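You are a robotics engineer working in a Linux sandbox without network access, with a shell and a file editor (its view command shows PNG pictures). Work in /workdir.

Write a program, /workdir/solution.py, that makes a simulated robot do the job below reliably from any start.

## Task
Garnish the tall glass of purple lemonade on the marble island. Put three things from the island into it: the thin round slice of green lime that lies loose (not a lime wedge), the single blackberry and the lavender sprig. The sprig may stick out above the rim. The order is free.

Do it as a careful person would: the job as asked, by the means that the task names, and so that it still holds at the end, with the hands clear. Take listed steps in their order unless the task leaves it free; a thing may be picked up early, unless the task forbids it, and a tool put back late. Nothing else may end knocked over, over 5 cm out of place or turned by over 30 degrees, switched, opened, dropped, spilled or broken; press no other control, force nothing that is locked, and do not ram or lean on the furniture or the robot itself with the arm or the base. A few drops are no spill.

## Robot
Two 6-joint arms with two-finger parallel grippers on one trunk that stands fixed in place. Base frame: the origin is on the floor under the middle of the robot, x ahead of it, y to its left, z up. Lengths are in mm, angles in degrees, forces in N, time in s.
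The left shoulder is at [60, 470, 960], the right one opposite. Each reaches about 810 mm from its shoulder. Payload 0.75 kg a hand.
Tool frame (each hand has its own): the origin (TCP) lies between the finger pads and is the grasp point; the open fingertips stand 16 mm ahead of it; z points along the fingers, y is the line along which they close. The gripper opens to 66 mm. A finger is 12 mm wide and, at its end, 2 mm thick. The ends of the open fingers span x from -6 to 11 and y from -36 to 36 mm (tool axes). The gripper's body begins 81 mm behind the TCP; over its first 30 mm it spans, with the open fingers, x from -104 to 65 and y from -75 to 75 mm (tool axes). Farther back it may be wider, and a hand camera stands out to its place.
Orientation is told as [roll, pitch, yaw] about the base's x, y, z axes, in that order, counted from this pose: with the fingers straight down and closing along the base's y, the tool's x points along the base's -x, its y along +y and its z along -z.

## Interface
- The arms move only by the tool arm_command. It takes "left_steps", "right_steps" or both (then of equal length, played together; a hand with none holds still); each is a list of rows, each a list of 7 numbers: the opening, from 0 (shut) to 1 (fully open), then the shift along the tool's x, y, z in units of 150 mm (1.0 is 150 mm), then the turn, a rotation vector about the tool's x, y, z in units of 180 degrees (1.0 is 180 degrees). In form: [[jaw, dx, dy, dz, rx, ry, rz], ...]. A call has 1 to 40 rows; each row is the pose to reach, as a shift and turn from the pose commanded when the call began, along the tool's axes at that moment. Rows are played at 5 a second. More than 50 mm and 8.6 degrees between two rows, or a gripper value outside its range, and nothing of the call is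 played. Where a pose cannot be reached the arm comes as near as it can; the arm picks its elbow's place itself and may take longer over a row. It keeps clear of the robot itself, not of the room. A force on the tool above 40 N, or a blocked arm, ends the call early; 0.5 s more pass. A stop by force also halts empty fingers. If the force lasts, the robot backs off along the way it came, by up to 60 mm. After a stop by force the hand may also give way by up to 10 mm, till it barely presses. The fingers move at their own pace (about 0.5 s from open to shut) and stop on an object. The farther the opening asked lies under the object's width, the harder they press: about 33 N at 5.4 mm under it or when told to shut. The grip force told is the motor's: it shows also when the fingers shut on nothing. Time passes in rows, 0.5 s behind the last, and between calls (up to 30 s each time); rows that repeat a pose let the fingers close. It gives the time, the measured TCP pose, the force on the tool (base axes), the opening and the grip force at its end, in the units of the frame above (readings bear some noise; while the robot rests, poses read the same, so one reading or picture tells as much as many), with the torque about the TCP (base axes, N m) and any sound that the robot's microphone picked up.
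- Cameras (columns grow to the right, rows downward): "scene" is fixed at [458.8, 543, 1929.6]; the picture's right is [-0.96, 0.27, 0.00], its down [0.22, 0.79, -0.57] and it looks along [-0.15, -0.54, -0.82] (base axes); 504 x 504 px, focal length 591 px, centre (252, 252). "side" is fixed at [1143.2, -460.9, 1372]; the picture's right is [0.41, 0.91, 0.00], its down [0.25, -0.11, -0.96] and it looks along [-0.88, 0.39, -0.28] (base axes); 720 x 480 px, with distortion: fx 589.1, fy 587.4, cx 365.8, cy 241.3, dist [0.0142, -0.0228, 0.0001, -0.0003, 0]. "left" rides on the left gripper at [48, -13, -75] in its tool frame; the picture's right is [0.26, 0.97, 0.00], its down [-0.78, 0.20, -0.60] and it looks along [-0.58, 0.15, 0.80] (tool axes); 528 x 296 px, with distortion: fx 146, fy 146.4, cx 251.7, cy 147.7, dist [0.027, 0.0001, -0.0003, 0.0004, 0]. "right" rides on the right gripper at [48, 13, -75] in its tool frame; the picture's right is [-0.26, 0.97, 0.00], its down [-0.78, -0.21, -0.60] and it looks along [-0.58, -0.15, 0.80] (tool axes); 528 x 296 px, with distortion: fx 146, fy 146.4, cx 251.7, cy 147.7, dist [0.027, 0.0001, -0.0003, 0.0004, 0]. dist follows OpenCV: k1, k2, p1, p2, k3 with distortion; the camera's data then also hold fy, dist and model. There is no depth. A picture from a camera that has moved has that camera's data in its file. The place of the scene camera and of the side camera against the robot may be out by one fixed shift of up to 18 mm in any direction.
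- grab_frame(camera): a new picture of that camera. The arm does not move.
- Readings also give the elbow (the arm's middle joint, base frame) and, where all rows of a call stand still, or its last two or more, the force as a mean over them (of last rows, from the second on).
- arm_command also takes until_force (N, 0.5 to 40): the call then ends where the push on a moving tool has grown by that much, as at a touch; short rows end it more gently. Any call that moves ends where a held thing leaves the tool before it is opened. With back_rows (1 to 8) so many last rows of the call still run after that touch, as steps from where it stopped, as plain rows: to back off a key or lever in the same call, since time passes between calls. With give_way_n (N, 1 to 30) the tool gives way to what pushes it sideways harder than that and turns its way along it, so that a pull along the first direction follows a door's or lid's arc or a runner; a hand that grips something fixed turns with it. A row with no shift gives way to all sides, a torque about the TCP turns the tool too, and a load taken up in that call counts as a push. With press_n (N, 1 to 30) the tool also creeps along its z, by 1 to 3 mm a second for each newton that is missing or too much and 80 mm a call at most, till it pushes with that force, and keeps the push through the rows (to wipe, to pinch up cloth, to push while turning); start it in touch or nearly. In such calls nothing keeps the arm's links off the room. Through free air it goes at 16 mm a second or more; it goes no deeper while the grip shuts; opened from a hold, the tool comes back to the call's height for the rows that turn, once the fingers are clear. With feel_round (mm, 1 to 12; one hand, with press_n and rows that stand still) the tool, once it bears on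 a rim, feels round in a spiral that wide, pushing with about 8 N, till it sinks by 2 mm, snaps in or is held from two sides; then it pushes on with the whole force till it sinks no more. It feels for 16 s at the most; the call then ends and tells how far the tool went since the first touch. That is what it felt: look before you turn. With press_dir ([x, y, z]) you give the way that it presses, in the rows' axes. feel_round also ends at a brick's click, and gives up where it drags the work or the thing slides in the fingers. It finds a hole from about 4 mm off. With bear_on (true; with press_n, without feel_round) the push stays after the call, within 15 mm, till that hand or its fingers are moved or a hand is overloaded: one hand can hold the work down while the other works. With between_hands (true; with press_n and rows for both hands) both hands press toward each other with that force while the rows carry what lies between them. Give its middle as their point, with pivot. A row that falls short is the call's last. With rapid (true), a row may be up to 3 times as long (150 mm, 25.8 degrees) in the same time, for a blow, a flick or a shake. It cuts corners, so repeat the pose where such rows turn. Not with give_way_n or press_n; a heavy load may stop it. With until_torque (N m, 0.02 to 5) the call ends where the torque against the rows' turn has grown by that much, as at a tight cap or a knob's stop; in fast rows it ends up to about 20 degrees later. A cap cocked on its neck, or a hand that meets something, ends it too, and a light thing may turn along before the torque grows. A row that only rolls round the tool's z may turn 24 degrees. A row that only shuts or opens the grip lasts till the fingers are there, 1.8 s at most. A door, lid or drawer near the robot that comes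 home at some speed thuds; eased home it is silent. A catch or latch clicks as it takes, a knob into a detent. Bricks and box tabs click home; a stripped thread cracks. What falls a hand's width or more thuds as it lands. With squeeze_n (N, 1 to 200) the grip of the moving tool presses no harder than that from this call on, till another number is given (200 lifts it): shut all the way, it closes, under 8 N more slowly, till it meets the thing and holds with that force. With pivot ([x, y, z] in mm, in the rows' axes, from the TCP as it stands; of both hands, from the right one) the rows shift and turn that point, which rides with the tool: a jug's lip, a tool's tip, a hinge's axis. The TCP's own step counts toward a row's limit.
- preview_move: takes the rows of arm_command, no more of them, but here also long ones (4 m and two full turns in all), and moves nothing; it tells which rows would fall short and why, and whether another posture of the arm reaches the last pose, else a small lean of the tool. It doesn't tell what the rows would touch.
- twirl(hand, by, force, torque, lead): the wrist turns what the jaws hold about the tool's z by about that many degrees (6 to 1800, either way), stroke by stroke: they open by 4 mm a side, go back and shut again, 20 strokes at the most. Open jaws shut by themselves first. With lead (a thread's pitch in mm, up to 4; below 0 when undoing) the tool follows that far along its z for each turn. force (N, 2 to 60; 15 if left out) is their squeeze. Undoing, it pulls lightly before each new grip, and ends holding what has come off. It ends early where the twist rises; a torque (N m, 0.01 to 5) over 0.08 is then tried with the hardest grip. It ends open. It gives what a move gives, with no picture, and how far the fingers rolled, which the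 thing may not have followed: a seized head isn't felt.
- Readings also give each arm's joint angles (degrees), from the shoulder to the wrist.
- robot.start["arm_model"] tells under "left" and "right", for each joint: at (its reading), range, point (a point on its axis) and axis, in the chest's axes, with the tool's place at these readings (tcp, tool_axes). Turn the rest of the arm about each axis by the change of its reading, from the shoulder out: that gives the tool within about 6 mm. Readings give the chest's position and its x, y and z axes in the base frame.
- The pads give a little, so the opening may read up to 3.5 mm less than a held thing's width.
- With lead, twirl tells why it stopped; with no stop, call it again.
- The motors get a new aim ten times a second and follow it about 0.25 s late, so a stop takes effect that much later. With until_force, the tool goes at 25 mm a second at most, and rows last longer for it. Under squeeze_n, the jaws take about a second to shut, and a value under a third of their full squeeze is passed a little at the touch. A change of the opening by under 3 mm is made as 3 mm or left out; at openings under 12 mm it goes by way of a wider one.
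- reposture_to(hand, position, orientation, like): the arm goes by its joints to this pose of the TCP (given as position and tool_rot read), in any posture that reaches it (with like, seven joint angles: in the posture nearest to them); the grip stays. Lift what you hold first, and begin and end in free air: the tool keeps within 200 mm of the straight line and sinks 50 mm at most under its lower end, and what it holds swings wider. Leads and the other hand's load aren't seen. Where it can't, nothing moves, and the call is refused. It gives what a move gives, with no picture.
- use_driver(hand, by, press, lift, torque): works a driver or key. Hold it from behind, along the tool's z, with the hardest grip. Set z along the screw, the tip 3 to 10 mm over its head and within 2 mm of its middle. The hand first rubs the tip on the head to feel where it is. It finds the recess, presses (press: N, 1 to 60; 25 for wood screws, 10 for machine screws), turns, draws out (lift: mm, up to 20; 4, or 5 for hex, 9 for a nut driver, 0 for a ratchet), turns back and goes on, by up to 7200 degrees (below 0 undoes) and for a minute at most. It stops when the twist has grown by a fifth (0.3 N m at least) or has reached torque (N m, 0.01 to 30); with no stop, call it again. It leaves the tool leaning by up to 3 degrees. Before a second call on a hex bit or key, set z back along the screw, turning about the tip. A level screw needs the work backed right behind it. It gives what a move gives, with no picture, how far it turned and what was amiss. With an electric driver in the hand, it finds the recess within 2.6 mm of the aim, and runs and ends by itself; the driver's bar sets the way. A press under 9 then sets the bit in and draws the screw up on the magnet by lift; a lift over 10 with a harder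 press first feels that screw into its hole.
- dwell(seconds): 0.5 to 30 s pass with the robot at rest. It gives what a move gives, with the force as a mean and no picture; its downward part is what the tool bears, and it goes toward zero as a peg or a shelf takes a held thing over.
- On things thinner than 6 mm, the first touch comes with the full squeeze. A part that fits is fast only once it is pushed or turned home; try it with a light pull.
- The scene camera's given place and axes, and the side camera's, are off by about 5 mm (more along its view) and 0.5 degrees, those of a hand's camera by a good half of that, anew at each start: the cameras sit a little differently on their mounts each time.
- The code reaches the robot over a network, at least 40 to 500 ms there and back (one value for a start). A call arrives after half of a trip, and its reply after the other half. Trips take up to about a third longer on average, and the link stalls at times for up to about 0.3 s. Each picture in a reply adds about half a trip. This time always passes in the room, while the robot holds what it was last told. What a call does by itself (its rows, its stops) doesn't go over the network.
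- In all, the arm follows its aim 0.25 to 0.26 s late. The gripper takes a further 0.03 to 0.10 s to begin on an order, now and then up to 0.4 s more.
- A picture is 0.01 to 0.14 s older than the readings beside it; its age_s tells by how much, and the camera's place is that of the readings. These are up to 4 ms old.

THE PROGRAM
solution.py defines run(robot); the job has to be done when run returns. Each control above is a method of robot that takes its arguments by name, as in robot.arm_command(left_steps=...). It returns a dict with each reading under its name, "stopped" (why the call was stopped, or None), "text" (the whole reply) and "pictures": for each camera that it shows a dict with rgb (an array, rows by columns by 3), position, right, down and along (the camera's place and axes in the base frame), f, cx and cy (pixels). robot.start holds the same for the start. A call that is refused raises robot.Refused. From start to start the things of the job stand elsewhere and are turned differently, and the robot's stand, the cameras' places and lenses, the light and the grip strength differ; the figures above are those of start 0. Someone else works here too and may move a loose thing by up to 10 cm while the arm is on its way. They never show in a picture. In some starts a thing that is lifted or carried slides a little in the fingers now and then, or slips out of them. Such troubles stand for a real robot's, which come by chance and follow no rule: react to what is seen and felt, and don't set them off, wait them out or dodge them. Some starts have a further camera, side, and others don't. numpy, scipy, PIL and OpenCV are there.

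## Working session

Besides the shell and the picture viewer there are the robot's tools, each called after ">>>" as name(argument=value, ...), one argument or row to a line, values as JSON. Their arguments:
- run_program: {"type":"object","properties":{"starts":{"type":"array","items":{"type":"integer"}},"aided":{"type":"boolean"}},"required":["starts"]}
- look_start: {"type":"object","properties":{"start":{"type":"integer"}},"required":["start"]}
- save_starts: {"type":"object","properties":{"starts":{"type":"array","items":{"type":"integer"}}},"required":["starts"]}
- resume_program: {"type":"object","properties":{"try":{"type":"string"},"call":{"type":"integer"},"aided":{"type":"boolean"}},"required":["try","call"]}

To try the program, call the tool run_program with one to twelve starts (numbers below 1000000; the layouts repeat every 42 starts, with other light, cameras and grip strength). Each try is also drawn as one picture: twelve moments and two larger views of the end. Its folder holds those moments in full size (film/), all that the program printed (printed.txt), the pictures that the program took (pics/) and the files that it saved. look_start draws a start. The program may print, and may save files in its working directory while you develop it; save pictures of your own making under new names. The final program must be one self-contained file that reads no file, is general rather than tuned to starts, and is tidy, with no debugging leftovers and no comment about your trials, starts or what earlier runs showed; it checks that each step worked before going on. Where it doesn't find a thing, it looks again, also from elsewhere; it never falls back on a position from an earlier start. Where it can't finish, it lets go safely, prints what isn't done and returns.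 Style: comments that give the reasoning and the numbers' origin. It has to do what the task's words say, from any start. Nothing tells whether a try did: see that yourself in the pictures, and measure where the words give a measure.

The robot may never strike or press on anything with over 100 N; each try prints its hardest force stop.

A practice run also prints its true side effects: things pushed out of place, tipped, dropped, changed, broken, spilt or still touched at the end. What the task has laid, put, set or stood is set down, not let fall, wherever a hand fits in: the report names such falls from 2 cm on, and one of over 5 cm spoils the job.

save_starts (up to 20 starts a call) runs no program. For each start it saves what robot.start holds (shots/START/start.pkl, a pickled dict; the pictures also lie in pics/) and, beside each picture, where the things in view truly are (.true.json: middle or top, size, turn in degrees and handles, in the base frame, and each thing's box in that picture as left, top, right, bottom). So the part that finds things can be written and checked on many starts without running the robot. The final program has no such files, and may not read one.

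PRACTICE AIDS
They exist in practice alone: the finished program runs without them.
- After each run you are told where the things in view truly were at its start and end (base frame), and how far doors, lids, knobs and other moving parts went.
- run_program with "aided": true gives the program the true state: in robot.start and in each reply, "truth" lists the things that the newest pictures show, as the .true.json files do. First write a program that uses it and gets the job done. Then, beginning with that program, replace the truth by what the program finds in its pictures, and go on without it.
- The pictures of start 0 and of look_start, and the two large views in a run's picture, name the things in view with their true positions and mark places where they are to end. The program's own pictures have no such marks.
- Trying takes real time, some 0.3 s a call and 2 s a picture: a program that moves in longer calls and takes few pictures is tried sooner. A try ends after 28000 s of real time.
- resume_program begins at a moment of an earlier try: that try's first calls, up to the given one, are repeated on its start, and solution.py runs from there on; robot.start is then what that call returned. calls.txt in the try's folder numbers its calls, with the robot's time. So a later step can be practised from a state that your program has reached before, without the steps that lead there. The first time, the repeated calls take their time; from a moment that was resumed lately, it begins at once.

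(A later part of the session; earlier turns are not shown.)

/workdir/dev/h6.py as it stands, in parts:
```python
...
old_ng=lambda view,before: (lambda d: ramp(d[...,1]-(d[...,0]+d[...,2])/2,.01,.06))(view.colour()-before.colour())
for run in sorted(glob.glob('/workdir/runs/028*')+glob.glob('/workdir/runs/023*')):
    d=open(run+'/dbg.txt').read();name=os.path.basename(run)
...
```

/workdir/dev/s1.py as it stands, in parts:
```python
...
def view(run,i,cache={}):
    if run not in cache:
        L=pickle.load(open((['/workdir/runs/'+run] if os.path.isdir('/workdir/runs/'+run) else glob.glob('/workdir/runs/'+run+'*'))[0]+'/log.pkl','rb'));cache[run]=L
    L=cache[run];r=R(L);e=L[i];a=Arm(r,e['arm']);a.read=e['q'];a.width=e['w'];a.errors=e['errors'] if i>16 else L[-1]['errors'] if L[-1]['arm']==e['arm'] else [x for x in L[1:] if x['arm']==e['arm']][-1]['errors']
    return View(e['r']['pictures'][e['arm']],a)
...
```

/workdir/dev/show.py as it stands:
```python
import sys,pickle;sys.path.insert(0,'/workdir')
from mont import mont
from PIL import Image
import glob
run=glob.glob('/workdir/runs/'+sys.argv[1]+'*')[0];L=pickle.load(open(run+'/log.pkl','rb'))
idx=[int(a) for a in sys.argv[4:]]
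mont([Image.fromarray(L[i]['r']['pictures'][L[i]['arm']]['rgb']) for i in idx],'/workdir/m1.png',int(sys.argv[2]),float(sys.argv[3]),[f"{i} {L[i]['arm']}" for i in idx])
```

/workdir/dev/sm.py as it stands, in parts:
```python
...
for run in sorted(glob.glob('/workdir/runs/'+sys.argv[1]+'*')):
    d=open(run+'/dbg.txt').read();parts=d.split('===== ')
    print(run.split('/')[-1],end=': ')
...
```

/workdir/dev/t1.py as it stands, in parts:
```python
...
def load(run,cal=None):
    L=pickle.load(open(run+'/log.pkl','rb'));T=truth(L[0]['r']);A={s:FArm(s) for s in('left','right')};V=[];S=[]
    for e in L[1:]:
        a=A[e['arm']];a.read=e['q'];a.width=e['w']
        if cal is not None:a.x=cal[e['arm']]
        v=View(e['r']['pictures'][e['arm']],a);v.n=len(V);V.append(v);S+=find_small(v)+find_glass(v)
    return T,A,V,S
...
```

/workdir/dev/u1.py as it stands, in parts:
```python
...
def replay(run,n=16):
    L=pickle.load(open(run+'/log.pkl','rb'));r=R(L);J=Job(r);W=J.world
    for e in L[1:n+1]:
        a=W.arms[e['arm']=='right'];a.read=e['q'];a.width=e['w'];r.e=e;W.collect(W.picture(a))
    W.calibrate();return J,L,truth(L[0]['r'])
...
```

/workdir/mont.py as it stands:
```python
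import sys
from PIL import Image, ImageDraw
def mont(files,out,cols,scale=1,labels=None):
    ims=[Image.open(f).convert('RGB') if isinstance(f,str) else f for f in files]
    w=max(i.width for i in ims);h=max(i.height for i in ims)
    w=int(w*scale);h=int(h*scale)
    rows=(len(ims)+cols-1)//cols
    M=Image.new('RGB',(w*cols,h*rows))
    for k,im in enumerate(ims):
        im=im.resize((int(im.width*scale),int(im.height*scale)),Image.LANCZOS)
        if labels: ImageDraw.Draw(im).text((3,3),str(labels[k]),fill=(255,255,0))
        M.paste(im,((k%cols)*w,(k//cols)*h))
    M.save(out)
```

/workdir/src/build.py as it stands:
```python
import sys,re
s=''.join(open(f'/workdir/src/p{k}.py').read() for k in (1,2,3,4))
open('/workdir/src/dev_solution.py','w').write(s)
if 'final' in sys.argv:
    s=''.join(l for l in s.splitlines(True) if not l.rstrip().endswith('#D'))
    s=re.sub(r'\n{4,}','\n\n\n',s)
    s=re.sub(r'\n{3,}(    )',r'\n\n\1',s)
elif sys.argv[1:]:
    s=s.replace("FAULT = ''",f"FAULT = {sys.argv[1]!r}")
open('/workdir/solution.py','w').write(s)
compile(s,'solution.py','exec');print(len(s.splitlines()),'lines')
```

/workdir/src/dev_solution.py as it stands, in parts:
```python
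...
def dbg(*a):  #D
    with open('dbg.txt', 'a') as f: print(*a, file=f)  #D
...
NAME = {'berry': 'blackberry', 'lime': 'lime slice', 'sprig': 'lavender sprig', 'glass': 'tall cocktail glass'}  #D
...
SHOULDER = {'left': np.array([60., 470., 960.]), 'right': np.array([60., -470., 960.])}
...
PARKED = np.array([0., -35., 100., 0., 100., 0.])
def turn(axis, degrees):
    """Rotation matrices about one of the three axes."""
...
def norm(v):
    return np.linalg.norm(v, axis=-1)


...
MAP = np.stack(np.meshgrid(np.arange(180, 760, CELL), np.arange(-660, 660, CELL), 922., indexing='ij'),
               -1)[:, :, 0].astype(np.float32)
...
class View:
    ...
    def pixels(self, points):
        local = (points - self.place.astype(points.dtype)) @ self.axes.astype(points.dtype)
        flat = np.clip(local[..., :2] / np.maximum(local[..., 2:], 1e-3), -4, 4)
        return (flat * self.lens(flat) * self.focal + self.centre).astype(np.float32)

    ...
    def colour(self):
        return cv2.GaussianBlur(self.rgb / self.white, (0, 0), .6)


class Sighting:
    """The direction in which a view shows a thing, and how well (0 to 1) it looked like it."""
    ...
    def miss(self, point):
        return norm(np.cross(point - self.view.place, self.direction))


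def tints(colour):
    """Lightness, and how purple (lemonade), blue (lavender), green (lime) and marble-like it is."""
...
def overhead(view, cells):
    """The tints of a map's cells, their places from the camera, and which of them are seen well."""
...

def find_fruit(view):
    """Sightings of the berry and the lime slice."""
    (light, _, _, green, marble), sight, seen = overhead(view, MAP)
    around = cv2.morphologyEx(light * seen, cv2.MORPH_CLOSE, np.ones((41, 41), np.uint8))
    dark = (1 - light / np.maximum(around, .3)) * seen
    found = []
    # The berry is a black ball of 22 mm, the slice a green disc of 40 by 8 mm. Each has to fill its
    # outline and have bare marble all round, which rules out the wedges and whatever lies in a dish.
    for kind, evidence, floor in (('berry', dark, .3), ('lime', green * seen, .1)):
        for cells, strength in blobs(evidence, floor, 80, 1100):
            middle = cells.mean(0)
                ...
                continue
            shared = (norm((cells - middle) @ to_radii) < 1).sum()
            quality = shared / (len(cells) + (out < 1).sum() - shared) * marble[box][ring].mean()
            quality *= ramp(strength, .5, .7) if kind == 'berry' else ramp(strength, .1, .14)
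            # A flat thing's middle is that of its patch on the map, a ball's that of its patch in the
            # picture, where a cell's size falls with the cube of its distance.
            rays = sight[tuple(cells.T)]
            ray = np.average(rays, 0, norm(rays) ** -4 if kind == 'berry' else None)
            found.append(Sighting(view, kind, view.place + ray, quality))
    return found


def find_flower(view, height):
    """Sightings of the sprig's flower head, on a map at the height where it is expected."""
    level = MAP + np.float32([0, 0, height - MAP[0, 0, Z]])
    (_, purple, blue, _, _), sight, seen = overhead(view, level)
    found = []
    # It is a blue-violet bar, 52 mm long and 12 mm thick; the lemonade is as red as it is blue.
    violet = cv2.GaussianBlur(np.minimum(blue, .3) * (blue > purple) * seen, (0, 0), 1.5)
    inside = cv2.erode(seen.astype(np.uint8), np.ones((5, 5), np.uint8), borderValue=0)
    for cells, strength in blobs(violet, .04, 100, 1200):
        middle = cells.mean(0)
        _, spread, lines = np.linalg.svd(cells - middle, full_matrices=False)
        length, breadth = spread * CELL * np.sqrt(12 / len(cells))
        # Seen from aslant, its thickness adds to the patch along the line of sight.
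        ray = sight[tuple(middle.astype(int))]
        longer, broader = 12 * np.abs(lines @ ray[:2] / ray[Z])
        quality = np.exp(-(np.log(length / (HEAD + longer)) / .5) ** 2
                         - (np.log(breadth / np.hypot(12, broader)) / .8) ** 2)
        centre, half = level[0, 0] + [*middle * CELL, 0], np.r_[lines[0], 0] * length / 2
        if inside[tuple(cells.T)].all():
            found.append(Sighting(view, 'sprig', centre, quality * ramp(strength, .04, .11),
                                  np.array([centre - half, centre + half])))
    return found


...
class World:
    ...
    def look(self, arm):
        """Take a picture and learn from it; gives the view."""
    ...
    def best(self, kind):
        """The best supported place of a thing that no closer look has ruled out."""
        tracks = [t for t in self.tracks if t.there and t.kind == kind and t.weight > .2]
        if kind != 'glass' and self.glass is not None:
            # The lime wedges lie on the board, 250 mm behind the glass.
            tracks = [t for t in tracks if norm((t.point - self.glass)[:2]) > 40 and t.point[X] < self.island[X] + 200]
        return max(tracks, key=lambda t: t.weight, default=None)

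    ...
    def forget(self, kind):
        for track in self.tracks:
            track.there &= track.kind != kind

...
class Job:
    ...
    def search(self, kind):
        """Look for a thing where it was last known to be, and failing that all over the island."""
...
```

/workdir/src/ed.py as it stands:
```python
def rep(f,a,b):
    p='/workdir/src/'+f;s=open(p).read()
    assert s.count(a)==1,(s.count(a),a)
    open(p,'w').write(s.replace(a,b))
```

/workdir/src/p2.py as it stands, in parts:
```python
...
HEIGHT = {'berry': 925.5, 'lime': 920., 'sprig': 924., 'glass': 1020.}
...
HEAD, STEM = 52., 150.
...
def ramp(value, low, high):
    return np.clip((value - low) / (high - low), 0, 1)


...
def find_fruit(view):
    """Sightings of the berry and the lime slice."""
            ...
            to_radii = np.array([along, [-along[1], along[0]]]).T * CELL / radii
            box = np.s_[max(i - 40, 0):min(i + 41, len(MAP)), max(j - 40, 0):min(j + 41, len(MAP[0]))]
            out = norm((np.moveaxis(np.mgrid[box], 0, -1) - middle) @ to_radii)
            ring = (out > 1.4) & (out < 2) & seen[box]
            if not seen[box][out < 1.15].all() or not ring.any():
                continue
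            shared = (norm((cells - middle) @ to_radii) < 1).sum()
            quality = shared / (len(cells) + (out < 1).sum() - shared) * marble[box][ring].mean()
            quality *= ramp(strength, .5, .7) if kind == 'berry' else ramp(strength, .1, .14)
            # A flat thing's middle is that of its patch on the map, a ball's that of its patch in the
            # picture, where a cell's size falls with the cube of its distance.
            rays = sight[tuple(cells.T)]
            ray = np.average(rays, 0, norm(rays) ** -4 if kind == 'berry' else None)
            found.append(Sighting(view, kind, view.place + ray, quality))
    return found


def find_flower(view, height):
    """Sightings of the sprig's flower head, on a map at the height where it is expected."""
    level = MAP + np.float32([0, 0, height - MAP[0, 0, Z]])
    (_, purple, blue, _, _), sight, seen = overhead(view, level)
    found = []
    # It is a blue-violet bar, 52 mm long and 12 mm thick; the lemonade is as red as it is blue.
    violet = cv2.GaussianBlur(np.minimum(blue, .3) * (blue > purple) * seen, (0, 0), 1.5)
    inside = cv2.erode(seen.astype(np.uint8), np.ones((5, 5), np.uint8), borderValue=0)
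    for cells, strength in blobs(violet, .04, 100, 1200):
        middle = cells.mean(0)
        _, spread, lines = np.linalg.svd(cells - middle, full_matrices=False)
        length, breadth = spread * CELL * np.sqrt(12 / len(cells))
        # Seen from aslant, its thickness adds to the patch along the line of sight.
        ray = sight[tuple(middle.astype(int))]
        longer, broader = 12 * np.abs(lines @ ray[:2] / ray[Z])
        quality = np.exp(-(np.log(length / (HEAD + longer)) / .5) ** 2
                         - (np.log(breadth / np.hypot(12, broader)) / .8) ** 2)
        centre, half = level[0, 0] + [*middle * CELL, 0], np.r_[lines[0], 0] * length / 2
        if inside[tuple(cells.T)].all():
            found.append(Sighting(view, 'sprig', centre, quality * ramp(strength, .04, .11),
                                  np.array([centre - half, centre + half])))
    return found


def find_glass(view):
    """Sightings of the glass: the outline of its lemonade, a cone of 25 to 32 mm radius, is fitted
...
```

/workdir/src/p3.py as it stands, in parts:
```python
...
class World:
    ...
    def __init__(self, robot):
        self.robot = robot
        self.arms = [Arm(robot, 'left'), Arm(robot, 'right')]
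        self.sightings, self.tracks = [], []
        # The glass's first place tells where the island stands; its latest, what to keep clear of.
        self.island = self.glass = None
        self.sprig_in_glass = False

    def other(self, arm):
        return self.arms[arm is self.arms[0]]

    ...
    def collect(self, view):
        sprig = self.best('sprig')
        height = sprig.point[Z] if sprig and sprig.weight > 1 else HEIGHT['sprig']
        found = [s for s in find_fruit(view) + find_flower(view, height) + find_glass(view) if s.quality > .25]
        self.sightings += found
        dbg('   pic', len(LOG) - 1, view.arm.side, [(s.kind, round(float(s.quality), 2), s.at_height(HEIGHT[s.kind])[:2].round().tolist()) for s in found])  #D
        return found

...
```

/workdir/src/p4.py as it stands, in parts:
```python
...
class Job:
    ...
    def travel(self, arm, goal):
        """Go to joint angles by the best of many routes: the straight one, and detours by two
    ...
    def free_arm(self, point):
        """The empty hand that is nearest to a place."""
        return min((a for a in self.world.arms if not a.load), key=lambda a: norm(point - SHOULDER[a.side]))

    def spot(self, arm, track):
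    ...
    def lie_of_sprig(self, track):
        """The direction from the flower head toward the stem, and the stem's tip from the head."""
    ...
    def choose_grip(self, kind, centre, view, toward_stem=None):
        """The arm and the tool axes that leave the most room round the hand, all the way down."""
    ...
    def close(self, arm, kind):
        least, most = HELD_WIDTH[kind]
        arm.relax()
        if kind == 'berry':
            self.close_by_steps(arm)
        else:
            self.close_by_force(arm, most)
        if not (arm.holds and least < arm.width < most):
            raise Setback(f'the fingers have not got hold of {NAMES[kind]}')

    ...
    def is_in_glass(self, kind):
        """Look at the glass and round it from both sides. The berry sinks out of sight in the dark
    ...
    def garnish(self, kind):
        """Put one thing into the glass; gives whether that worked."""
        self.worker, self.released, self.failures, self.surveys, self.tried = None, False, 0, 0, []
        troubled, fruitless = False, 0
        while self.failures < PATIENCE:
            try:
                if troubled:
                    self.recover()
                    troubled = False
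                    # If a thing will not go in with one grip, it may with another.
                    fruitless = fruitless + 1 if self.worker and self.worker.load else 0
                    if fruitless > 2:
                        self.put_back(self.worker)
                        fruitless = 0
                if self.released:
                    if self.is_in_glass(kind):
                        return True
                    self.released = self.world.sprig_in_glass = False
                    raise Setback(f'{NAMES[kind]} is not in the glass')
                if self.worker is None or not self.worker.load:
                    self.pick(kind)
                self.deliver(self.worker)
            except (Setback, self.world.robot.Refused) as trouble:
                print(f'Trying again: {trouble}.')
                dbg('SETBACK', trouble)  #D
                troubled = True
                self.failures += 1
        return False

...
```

View /workdir/m1.png

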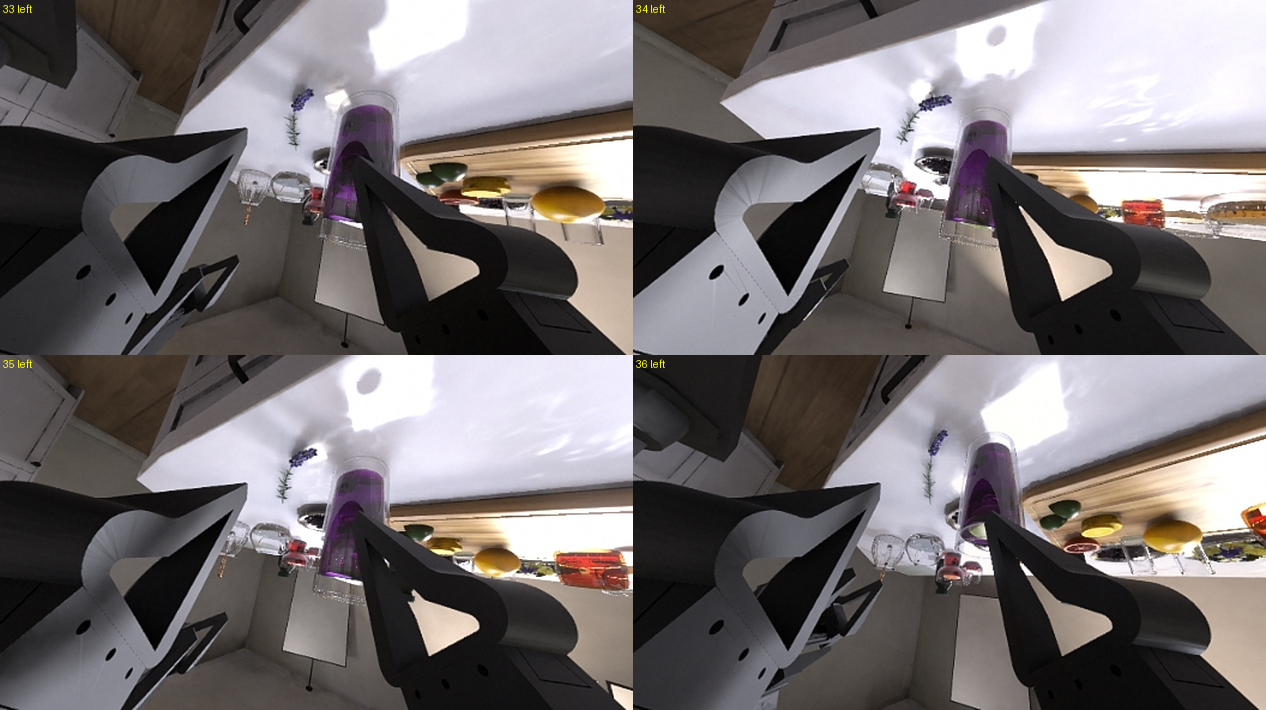

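```bash
cd /workdir; cat dev/u1.py; cat dev/u2.py | head -60
```

```text
import sys,glob,os;sys.path.insert(0,'/workdir/src');os.chdir('/tmp')
from dev_solution import *
import dev_solution as S
class R:
    def __init__(s,L): s.start=L[0]['r']
    def grab_frame(s,camera): return s.e['r']
def replay(run,n=16):
    L=pickle.load(open(run+'/log.pkl','rb'));r=R(L);J=Job(r);W=J.world
    for e in L[1:n+1]:
        a=W.arms[e['arm']=='right'];a.read=e['q'];a.width=e['w'];r.e=e;W.collect(W.picture(a))
    W.calibrate();return J,L,truth(L[0]['r'])
if __name__=='__main__':
  for run in sorted(glob.glob('/workdir/runs/009*')):
    t=time.time();J,L,T=replay(run);W=J.world;o=[]
    for k in NAME:
        b=W.best(k);tt=T[NAME[k]];Xt=np.array(tt['centre'],float)
        if k=='sprig':Xt=Xt+turn(2,tt['yaw'])@[70,1,-2]
        o.append((k[0],round(float(b.weight),1),(b.point-Xt).round(1).tolist()[:3 if k=='sprig' else 2]) if b else None)
    print(run[-7:],round(W.rms,2),o,[(t.kind,round(float(t.weight),1)) for t in W.tracks if t is not W.best(t.kind) and t.weight>.2],round(time.time()-t,1))
    b=W.best('sprig')
    try:
        t=time.time();way,tip=J.lie_of_sprig(b);tt=T[NAME['sprig']];F=turn(2,tt['yaw']);print('    way',way@F*100,'tip',(b.point+tip-tt['centre'])@F,'head z',b.point[2].round(),round(time.time()-t,1),open('dbg.txt').read().splitlines()[-1].split('] [')[-1])
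        for k in('berry','lime'): J.choose_grip(k,W.best(k).point)
        J.choose_grip('sprig',b.point+6*way,way);print(''.join(open('dbg.txt').readlines()[-3:]),end='')
    except Exception as e: print('   ',repr(e))
from u1 import *
for run in sorted(glob.glob('/workdir/runs/009*')+glob.glob('/workdir/runs/016*')+glob.glob('/workdir/runs/023*')):
    t=time.time();J,L,T=replay(run);W=J.world;o=[]
    for k in NAME:
        b=W.best(k);tt=T[NAME[k]];Xt=np.array(tt['centre'],float)
        if k=='sprig':Xt=Xt+turn(2,tt['yaw'])@[70,1,-2]
        o.append((k[0],round(float(b.weight),1),(b.point-Xt).round().astype(int).tolist()[:3 if k=='sprig' else 2]) if b else None)
    print(run[-11:],round(W.rms,2),*o,[(t.kind[0],round(float(t.weight),1)) for t in W.tracks if t is not W.best(t.kind) and t.weight>.2])
```

```bash
cd /workdir; cat > dev/u3.py <<'E'
from u1 import *
run='/workdir/runs/035_start73'
J,L,T=replay(run);W=J.world;r=W.robot
W.forget('berry');W.forget('lime')
n=0
for i,e in enumerate(L[17:112],17):
    a=W.arms[e['arm']=='right'];a.read=e['q'];a.width=e['w'];r.e=e
    if i==33: W.forget('berry');W.forget('lime')
    W.look(a)
print([(t.kind,round(t.weight,1),t.point) for t in W.tracks if t.there and t.weight>.5])
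b=W.best('sprig');way,tip=J.lie_of_sprig(b)
for k in range(2):
    try: J.choose_grip('sprig',b.point+6*way,b.sightings[-1].view,way);print(open('dbg.txt').readlines()[-1])
    except Setback as e: print(e)
    W.forget('berry')
E
cd dev; time python3 u3.py
```

```text
[('glass', np.float64(83.2), array([ 440.8,   76.6, 1019.9])), ('sprig', np.float64(23.1), array([383.5,  22.6, 926.7])), ('berry', np.float64(8.4), array([377.6,  24.8, 925.3]))]
no hand has room to grip the lavender sprig
   grip right score 7.7 room 25.1 z [  4.7  57.  -82. ] x [ 29.4 -79.3 -53.4]

real	0m38.031s
user	0m45.302s
sys	0m2.981s
```

```bash
cd /workdir; cat > dev/bb.py <<'E'
from s1 import *
import re
src=open('/workdir/src/dev_solution.py').read()
src=src.replace("(light, _, _, green, marble), sight, seen = overhead(view, MAP)","(light, _, blue, green, marble), sight, seen = overhead(view, MAP)")
src=src.replace("found.append(Sighting(view, kind, view.place + ray, quality))","found.append(Sighting(view, kind, view.place + ray, quality));found[-1].blue=blue[tuple(cells.T)].mean();found[-1].st=strength")
M={};exec(src,M)
out=[]
for run in sorted(glob.glob('/workdir/runs/035*')+glob.glob('/workdir/runs/029*')+glob.glob('/workdir/runs/028*')):
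    name=os.path.basename(run);L=pickle.load(open(run+'/log.pkl','rb'))
    cal=[l for l in open(run+'/dbg.txt') if l.startswith('CAL')][0]
    def first(k):
        m=re.search(r"\('%s', np.float64\([\d.]+\), array\(\[([^\]]*)\]"%k,cal);return np.array(eval(m.group(1)))
    B,F=first('berry'),first('sprig');tb=[];fb=[]
    for i in range(1,min(len(L),60)):
        v=view(name,i,cache={name:L})
        for s in M['find_fruit'](v):
            if s.kind=='berry' and s.quality>.25:
                if s.miss(B)<10: tb.append((s.quality,s.blue))
                elif s.miss(F)<35: fb.append((s.quality,s.blue))
    tb=np.array(tb);fb=np.reshape(fb,(-1,2))
    print(name,'true',len(tb),(100*np.percentile(tb[:,1],[0,50,100])).round(),'false',len(fb),(100*np.percentile(fb[:,1],[0,50,100])).round() if len(fb) else '',round(fb[:,0].max(),2) if len(fb) else '',flush=True)
E
cd dev; time python3 bb.py
```

```text
028_start1 true 12 [-1.  0.  2.] false 1 [13. 13. 13.] 0.27
028_start11 true 12 [-1.  2.  9.] false 4 [10. 11. 18.] 0.32
028_start13 true 10 [-3. -2. -0.] false 0  
028_start2 true 14 [-2. -1.  3.] false 0  
028_start4 true 12 [1. 2. 4.] false 1 [5. 5. 5.] 0.32
028_start6 true 12 [-2. -1.  1.] false 1 [13. 13. 13.] 0.28
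028_start8 true 12 [-0.  1.  3.] false 0  
028_start9 true 46 [-2.  1.  5.] false 0  
029_start14 true 11 [1. 2. 4.] false 1 [10. 10. 10.] 0.28
029_start15 true 11 [-2. -1.  0.] false 0  
029_start16 true 10 [0. 3. 5.] false 1 [12. 12. 12.] 0.26
029_start17 true 10 [-2. -0.  1.] false 3 [ 9. 10. 12.] 0.39
029_start18 true 12 [-3. -2.  5.] false 1 [9. 9. 9.] 0.31
029_start19 true 8 [-2. -1.  0.] false 2 [-1.  6. 14.] 0.41
029_start44 true 14 [-4.  1.  6.] false 1 [13. 13. 13.] 0.25
029_start51 true 8 [-1.  0.  2.] false 0  
035_start42 true 11 [-1.  1.  5.] false 1 [-7. -7. -7.] 0.28
035_start45 true 11 [-3. -2. -1.] false 1 [9. 9. 9.] 0.27
035_start47 true 10 [-3. -1.  0.] false 0  
035_start49 true 11 [-0.  1.  3.] false 1 [13. 13. 13.] 0.26
035_start52 true 8 [-1.  0.  4.] false 0  
035_start64 true 14 [-7. -2.  3.] false 0  
035_start67 true 16 [-1.  2.  6.] false 1 [17. 17. 17.] 0.26
035_start73 true 10 [-1.  0.  5.] false 19 [ 8. 10. 13.] 0.55
real	1m49.053s
user	1m43.187s
sys	0m3.275s
```

```bash
cd /workdir/src; python3 - <<'E'
from ed import rep
rep('p2.py',"(light, _, _, green, marble), sight, seen = overhead(view, MAP)","(light, _, blue, green, marble), sight, seen = overhead(view, MAP)")
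rep('p2.py','''            quality *= ramp(strength, .5, .7) if kind == 'berry' else ramp(strength, .1, .14)
''','''            if kind == 'berry':
                # The flower head, seen end-on, is as dark and as round, but about 0.1 bluer.
                quality *= ramp(strength, .5, .7) * (1 - ramp(blue[tuple(cells.T)].mean(), .05, .12))
            else:
                quality *= ramp(strength, .1, .14)
''')
rep('p2.py','''        # Seen from aslant, its thickness adds to the patch along the line of sight.
        ray = sight[tuple(middle.astype(int))]
        longer, broader = 12 * np.abs(lines @ ray[:2] / ray[Z])
        quality = np.exp(-(np.log(length / (HEAD + longer)) / .5) ** 2
                         - (np.log(breadth / np.hypot(12, broader)) / .8) ** 2)
''','''        # Seen from aslant, its thickness adds to the patch along the line of sight, and a raised
        # end makes it look longer or shorter.
        ray = sight[tuple(middle.astype(int))]
        lengthwise, crosswise = np.abs(lines @ ray[:2] / ray[Z])
        quality = np.exp(-(np.log(length / (HEAD + 12 * lengthwise)) / np.hypot(.5, .7 * lengthwise)) ** 2
                         - (np.log(breadth / (12 * np.hypot(1, crosswise))) / .8) ** 2)
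''')
rep('p3.py','''        self.sprig_in_glass = False

''','''        self.sprig_in_glass = False
        self.wanted = set(HEIGHT)

''')
rep('p3.py','''        found = [s for s in find_fruit(view) + find_flower(view, height) + find_glass(view) if s.quality > .25]
''','''        found = find_fruit(view) + find_flower(view, height) + find_glass(view)
        found = [s for s in found if s.kind in self.wanted and s.quality > .25]
''')
rep('p4.py','''        """The empty hand that is nearest to a place."""
        return min((a for a in self.world.arms if not a.load), key=lambda a: norm(point - SHOULDER[a.side]))
''','''        """The empty hand that is nearest to a place; after failures, one about as near may have a
        turn. A second empty hand makes way for it."""
        arm, *idle = sorted((a for a in self.world.arms if not a.load), key=lambda a: norm(point - SHOULDER[a.side])
                            + self.dice.normal(0, 40 * min(self.failures, 2)))
        for other in idle:
            self.travel(other, PARKED)
        return arm
''')
rep('p4.py','''                    if self.is_in_glass(kind):
                        return True
''','''                    if self.is_in_glass(kind):
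                        self.world.wanted.remove(kind)
                        return True
''')
E
python3 build.py; cd ../dev; cat > u4.py <<'E'
from u1 import *
for run in sorted(glob.glob('/workdir/runs/028*')+glob.glob('/workdir/runs/029*')+glob.glob('/workdir/runs/035*')):
    t=time.time();J,L,T=replay(run);W=J.world;o=[]
    print(run[-11:],round(W.rms,2),[(k[0],round(float(W.best(k).weight),1)) for k in NAME],W.best('sprig').point,[(t.kind[0],round(float(t.weight),1),t.point[:2].round().tolist()) for t in W.tracks if t is not W.best(t.kind) and t.weight>.2],flush=True)
E
time python3 u4.py
```

```text
1418 lines
/028_start1 0.56 [('b', 7.3), ('l', 5.4), ('s', 8.3), ('g', 6.1)] [408.4 -98.3 926.7] [('b', 0.4, [591.0, -108.0])]
028_start11 0.58 [('b', 6.9), ('l', 5.4), ('s', 5.1), ('g', 7.4)] [ 543.1 -181.   928.8] [('b', 0.2, [314.0, 399.0]), ('b', 0.2, [313.0, 431.0])]
028_start13 0.47 [('b', 3.7), ('l', 4.7), ('s', 3.1), ('g', 7.0)] [ 519.5 -402.7  926. ] [('b', 0.3, [316.0, 398.0]), ('b', 0.2, [315.0, 429.0])]
/028_start2 0.47 [('b', 8.0), ('l', 4.3), ('s', 9.3), ('g', 9.2)] [ 470.8 -162.6  924.6] []
/028_start4 0.56 [('b', 5.5), ('l', 3.7), ('s', 5.4), ('g', 6.2)] [ 378.5 -355.4  925.7] [('b', 0.4, [753.0, -109.0])]
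/028_start6 0.36 [('b', 7.0), ('l', 5.1), ('s', 5.5), ('g', 11.3)] [ 462.1 -274.5  926.8] [('b', 0.2, [667.0, -336.0])]
/028_start8 0.61 [('b', 7.3), ('l', 5.3), ('s', 3.8), ('g', 7.2)] [ 422.  -451.   925.4] [('g', 1.9, [444.0, 30.0]), ('b', 0.3, [678.0, -406.0])]
/028_start9 0.42 [('b', 5.2), ('l', 4.9), ('s', 5.0), ('g', 8.0)] [ 358.5 -206.5  925.7] []
029_start14 0.41 [('b', 5.9), ('l', 7.1), ('s', 3.7), ('g', 8.5)] [ 502.3 -403.4  922.9] [('s', 0.2, [523.0, 363.0]), ('b', 0.2, [320.0, 396.0])]
029_start15 0.6 [('b', 5.9), ('l', 6.6), ('s', 4.2), ('g', 8.2)] [ 335.8 -312.7  927.9] [('b', 0.3, [669.0, -417.0])]
029_start16 0.77 [('b', 5.1), ('l', 5.5), ('s', 7.8), ('g', 7.8)] [ 421.4 -164.4  926.6] [('b', 0.3, [671.0, -414.0])]
029_start17 0.49 [('b', 5.6), ('l', 3.9), ('s', 8.5), ('g', 6.7)] [ 400.1 -157.8  926.4] [('s', 0.8, [416.0, 609.0]), ('g', 0.5, [391.0, -5.0]), ('s', 0.3, [492.0, -195.0]), ('b', 0.2, [515.0, -699.0])]
029_start18 0.53 [('b', 6.0), ('l', 2.7), ('s', 10.1), ('g', 10.2)] [475.5 -74.4 927.2] []
029_start19 0.61 [('b', 3.8), ('l', 2.5), ('s', 7.7), ('g', 5.4)] [ 415.1 -167.3  925.5] [('s', 0.8, [420.0, 614.0]), ('s', 0.7, [495.0, -186.0]), ('b', 0.3, [866.0, 170.0]), ('s', 0.2, [552.0, -145.0]), ('b', 0.2, [478.0, -644.0])]
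029_start44 0.56 [('b', 6.4), ('l', 4.6), ('s', 9.4), ('g', 8.0)] [ 473.8 -160.9  925.1] []
029_start51 0.42 [('b', 5.4), ('l', 4.1), ('s', 4.8), ('g', 8.3)] [ 356.2 -208.7  927.8] [('g', 0.2, [460.0, -47.0]), ('b', 0.2, [531.0, -658.0])]
035_start42 0.29 [('b', 5.7), ('l', 4.8), ('s', 0.7), ('g', 8.2)] [ 510.8 -155.5  924. ] [('s', 0.6, [465.0, 335.0]), ('g', 0.4, [461.0, -50.0]), ('s', 0.6, [326.0, -454.0]), ('b', 0.2, [501.0, -629.0])]
035_start45 0.45 [('b', 6.3), ('l', 6.3), ('s', 4.4), ('g', 8.9)] [ 475.3 -403.9  927.1] [('g', 0.3, [474.0, 46.0]), ('b', 0.3, [681.0, 16.0]), ('b', 0.3, [727.0, -365.0]), ('b', 0.2, [588.0, -75.0]), ('b', 0.2, [323.0, 480.0])]
035_start47 0.44 [('b', 5.2), ('l', 3.3), ('s', 2.6), ('g', 6.4)] [ 303.  -369.5  927. ] []
035_start49 0.49 [('b', 4.9), ('l', 5.9), ('s', 5.6), ('g', 7.3)] [ 466.5 -314.3  920.4] [('s', 0.3, [473.0, 433.0])]
035_start52 0.6 [('b', 4.3), ('l', 4.6), ('s', 3.9), ('g', 5.2)] [ 533.7 -426.9  921.2] [('b', 0.4, [349.0, 511.0]), ('b', 0.3, [349.0, 544.0]), ('b', 0.3, [344.0, 425.0]), ('b', 0.2, [345.0, 457.0]), ('b', 0.2, [355.0, 338.0])]
035_start64 0.53 [('b', 8.6), ('l', 7.5), ('s', 4.4), ('g', 7.7)] [ 555.2 -134.4  926.9] [('b', 0.3, [312.0, 401.0])]
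035_start67 0.46 [('b', 9.0), ('l', 5.6), ('s', 3.8), ('g', 6.5)] [ 557.  -201.1  927.3] [('b', 0.3, [668.0, 544.0]), ('b', 0.2, [313.0, 396.0]), ('s', 0.2, [495.0, 622.0])]
035_start73 0.36 [('b', 5.1), ('l', 4.1), ('s', 8.6), ('g', 9.5)] [387.4  24.4 927.8] [('b', 0.3, [673.0, -343.0])]
real	1m39.812s
user	1m29.329s
sys	0m10.121s
```

```bash
cd /workdir; awk '/===== sprig/,0' runs/035_start42/dbg.txt | grep -v "route" | cut -c1-210 | head -150 | grep -v "^   left to\|^   right to" 
```

```text
===== sprig
   pic 36 right []
   pic 37 right [('glass', 0.76, [445.0, -24.0])]
   pic 38 right []
   pic 39 right [('sprig', 0.49, [323.0, -453.0])]
   pic 40 right [('sprig', 0.28, [322.0, -465.0]), ('glass', 0.89, [447.0, -23.0])]
   pic 41 right [('sprig', 0.33, [327.0, -450.0])]
   pic 42 left [('berry', 0.45, [341.0, 632.0]), ('sprig', 0.37, [437.0, 601.0])]
   pic 43 left []
   pic 44 left [('glass', 0.9, [444.0, -21.0])]
   pic 45 left [('glass', 0.98, [444.0, -24.0])]
   pic 46 left [('glass', 0.73, [444.0, -21.0])]
   pic 47 left []
   pic 48 left [('glass', 0.64, [456.0, -34.0])]
   pic 49 left [('berry', 0.28, [541.0, -153.0]), ('glass', 0.91, [445.0, -22.0])]
   pic 50 left [('glass', 1.0, [444.0, -23.0])]
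   pic 51 left [('glass', 0.88, [443.0, -22.0])]
   pic 52 left [('sprig', 0.75, [467.0, 337.0]), ('glass', 1.0, [445.0, -24.0])]
   pic 53 right [('sprig', 0.52, [328.0, -454.0]), ('glass', 1.0, [444.0, -24.0])]
   pic 54 right [('berry', 0.4, [680.0, -262.0])]
   pic 55 right [('berry', 0.45, [516.0, -646.0])]
   pic 56 right []
   pic 57 right [('glass', 0.89, [444.0, -22.0]), ('glass', 0.73, [444.0, -21.0])]
   pic 58 right []
   pic 59 right [('berry', 0.4, [745.0, -423.0]), ('glass', 0.59, [444.0, -21.0])]
   pic 60 right [('sprig', 0.55, [322.0, -454.0]), ('glass', 1.0, [444.0, -23.0])]
   pic 61 right [('sprig', 0.52, [322.0, -456.0])]
   pic 62 right [('sprig', 0.59, [324.0, -460.0]), ('glass', 0.93, [445.0, -26.0])]
   lie [ 325.4 -456.4  911. ] [40.8 90.6 11. ] [ 391.8 -293.6  908.1] [([0.0, 0.0, 0.0, 0.0], [0.0, 1.0, 0.0, 0.0]), ([60.0, 60.0, 35.0, 66.0], [52.0, 26.0, 34.0, 50.0])]
   grip right score 24.2 room 67.5 z [  4.5  10.  -99.4] x [-40.8 -90.6 -11. ]
   grip 36.0 -> 36.0 0.0 [ 324.5 -453.9 1054.3]
   pic 63 right [('sprig', 0.32, [319.0, -468.0])]
   pic 64 right [('sprig', 0.26, [320.0, -467.0])]
SETBACK the lavender sprig does not show between the fingers
   grip 46.0 -> 46.0 0.0 [ 330.  -449.8  943.1]
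   grip 66.0 -> 66.0 0.1 [ 259.4 -432.5 1025.5]
   pic 65 right []
   pic 66 right []
   pic 67 right [('sprig', 0.61, [329.0, -451.0])]
   pic 68 left []
   pic 69 left [('berry', 0.54, [306.0, 629.0])]
   pic 70 left [('glass', 0.92, [444.0, -21.0])]
   pic 71 right [('sprig', 0.56, [323.0, -457.0])]
   pic 72 right [('berry', 0.41, [512.0, -646.0]), ('sprig', 0.46, [324.0, -452.0])]
   pic 73 right [('glass', 0.99, [445.0, -25.0])]
   pic 74 right [('sprig', 0.52, [330.0, -454.0])]
   lie [ 326.  -455.3  913.2] [36.9 90.3 22.1] [ 394.7 -294.9  902.9] [([69.0, 44.0, 57.0], [0.0, 0.0, 73.0]), ([0.0, 0.0, 0.0], [0.0, 0.0, 0.0])]
   grip right score 23.7 room 62.5 z [  8.3  20.4 -97.5] x [36.9 90.3 22.1]
   grip 36.0 -> 36.0 0.0 [ 322.  -455.  1059.5]
   pic 75 right [('sprig', 0.49, [329.0, -454.0])]
   pic 76 right [('sprig', 0.46, [331.0, -452.0])]
   grip 20 -> 20.0 0.0 [ 328.2 -452.7  918.3]
   grip 0 -> 11.2 3.9 [ 328.2 -453.7  918.3]
   grip 0 -> 11.0 2.9 [ 328.5 -453.7  918.7]
   pic 77 left [('glass', 0.92, [445.0, -20.0])]
   insertion lean 0.0 off -25.0 depth 112.0 room 50.3 [ 60.3  21.1  40.  -40.3  59.1  35.1] [ 60.3  13.6  83.3 -67.5  36.9  74.1]
   pic 78 left [('glass', 1.0, [444.0, -6.0])]
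   pic 80 left [('glass', 0.58, [444.0, -20.0])]
   tip [165.5   4.2  58.2] -> [171.1   7.3  36.6] [79. 62. 75. 73.] [np.float64(-90.0), np.float64(-50.0)]
   insertion lean 0.0 off -40.0 depth 112.0 room 24.1 [ 66.   26.4  37.5 -64.   66.   52.3] [ 66.   20.3  79.  -83.7  55.7  91.3]
   pic 82 left [('glass', 0.53, [444.0, -20.0])]
   grip 36.0 -> 36.1 0.1 [ 440.9  -20.5 1133.4]
   pic 85 left [('glass', 0.71, [444.0, -23.0])]
   shows sprig 136
   grip 66.0 -> 66.0 0.0 [ 376.8 -141.9 1153.8]
   pic 86 right [('glass', 0.6, [445.0, -22.0])]
   shows sprig 43
END [] [array([-0.9, -0.1,  0.2,  2.3, -0.3,  1.2,  1. , -0.5, -0.2, -0.1, -0.1, -0.1]), array([-0.5, -0.2,  0.1,  1.6,  0.2,  0.6,  0.1,  0.3, -2.1, -0.1,  0.1,  0.1])] 582.4
```

```bash
cd /workdir; python3 dev/show.py 035_start42 3 0.9 39 40 41 61 62 63 64 75 76
```

```text
(no output)
```

View /workdir/m1.png

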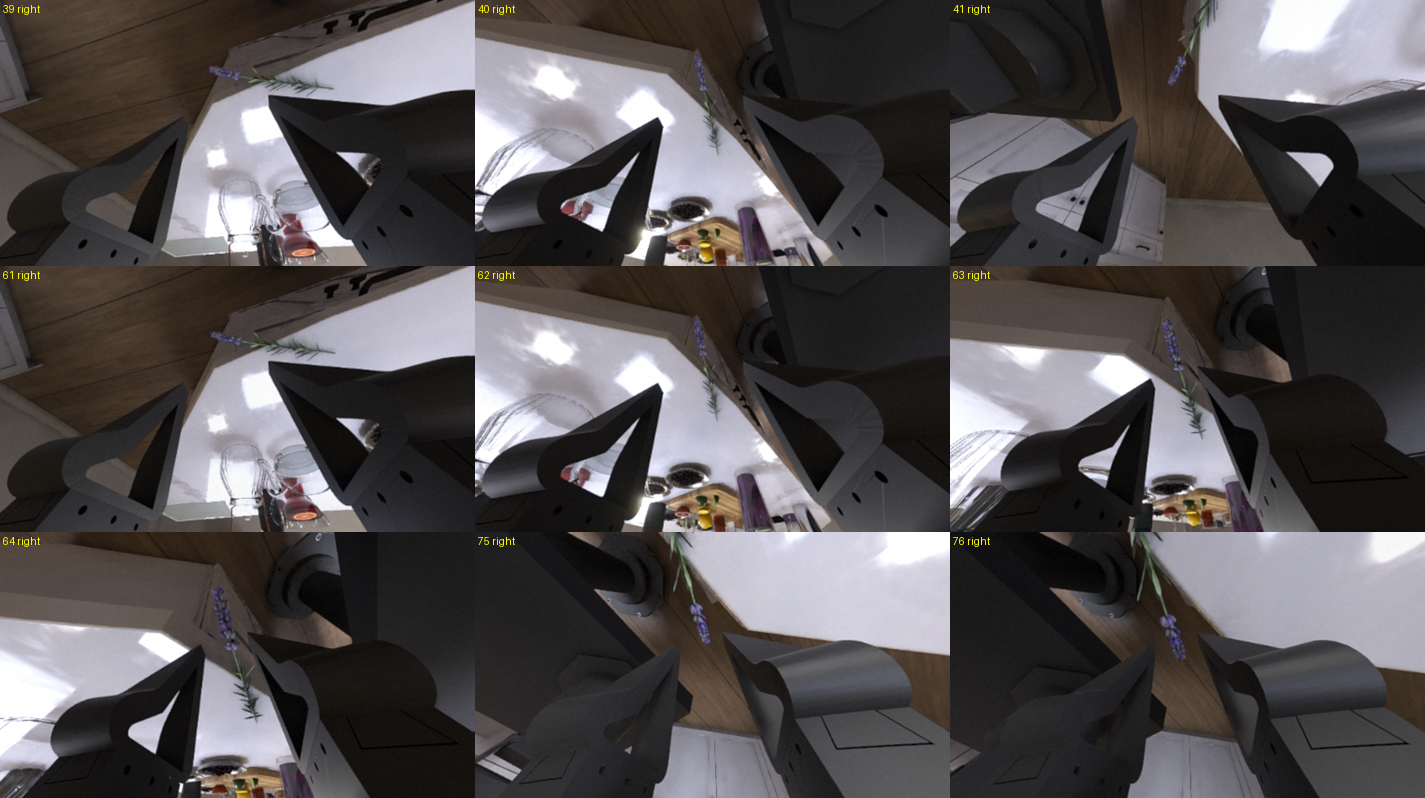

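```bash
cd /workdir; cat > dev/ff.py <<'E'
from s1 import *
src=open('/workdir/src/dev_solution.py').read()
src=src.replace("        if inside[tuple(cells.T)].all():","        print('    ',centre,'len',round(length),round(HEAD+12*lengthwise),'br',round(breadth),round(12*np.hypot(1,crosswise)),'st',round(float(strength),3),'q',round(quality,2),inside[tuple(cells.T)].all())\n        if inside[tuple(cells.T)].all():")
M={};exec(src,M)
ims=[]
for i in map(int,sys.argv[3:]):
    v=view(sys.argv[1],i);print(i,v.white);M['find_flower'](v,float(sys.argv[2]))
    _,purple,blue,_,_=tints(v.colour())
    u=v.pixels(np.array([325.,-455,912])).astype(int);b=np.s_[max(u[1]-45,0):max(u[1]-45,0)+90,u[0]-45:u[0]+45]
    ims+=[Image.fromarray(v.rgb[b]),Image.fromarray((ramp(blue,-.2,.2)*255).astype(np.uint8)[b]),Image.fromarray((ramp(blue*(blue>purple),0,.2)*255).astype(np.uint8)[b])]
mont(ims,'/workdir/m1.png',6,2.5)
E
cd dev; python3 ff.py 035_start42 912 39 40 41 61 62 63 64 75
```

```text
39 [195. 193. 209.]
     [ 326.2 -453.5  912. ] len 40 52 br 8 12 st 0.131 q 0.58 True
40 [198. 196. 211.]
     [ 323.5 -463.5  912. ] len 34 54 br 8 12 st 0.118 q 0.34 True
41 [191.5 190.5 207.5]
     [ 327.2 -452.5  912. ] len 36 54 br 8 12 st 0.146 q 0.45 True
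61 [190. 188. 204.]
     [ 324.4 -456.8  912. ] len 43 53 br 8 12 st 0.136 q 0.65 True
62 [195. 193. 207.]
     [ 325.2 -458.4  912. ] len 46 54 br 8 12 st 0.143 q 0.74 True
63 [195. 194. 211.]
     [ 322.5 -464.3  912. ] len 35 56 br 8 12 st 0.137 q 0.38 True
64 [203. 201. 219.]
     [ 323.6 -462.9  912. ] len 33 57 br 9 12 st 0.095 q 0.35 True
75 [207. 205. 220.]
     [ 327.6 -455.   912. ] len 40 53 br 9 12 st 0.176 q 0.66 True
```

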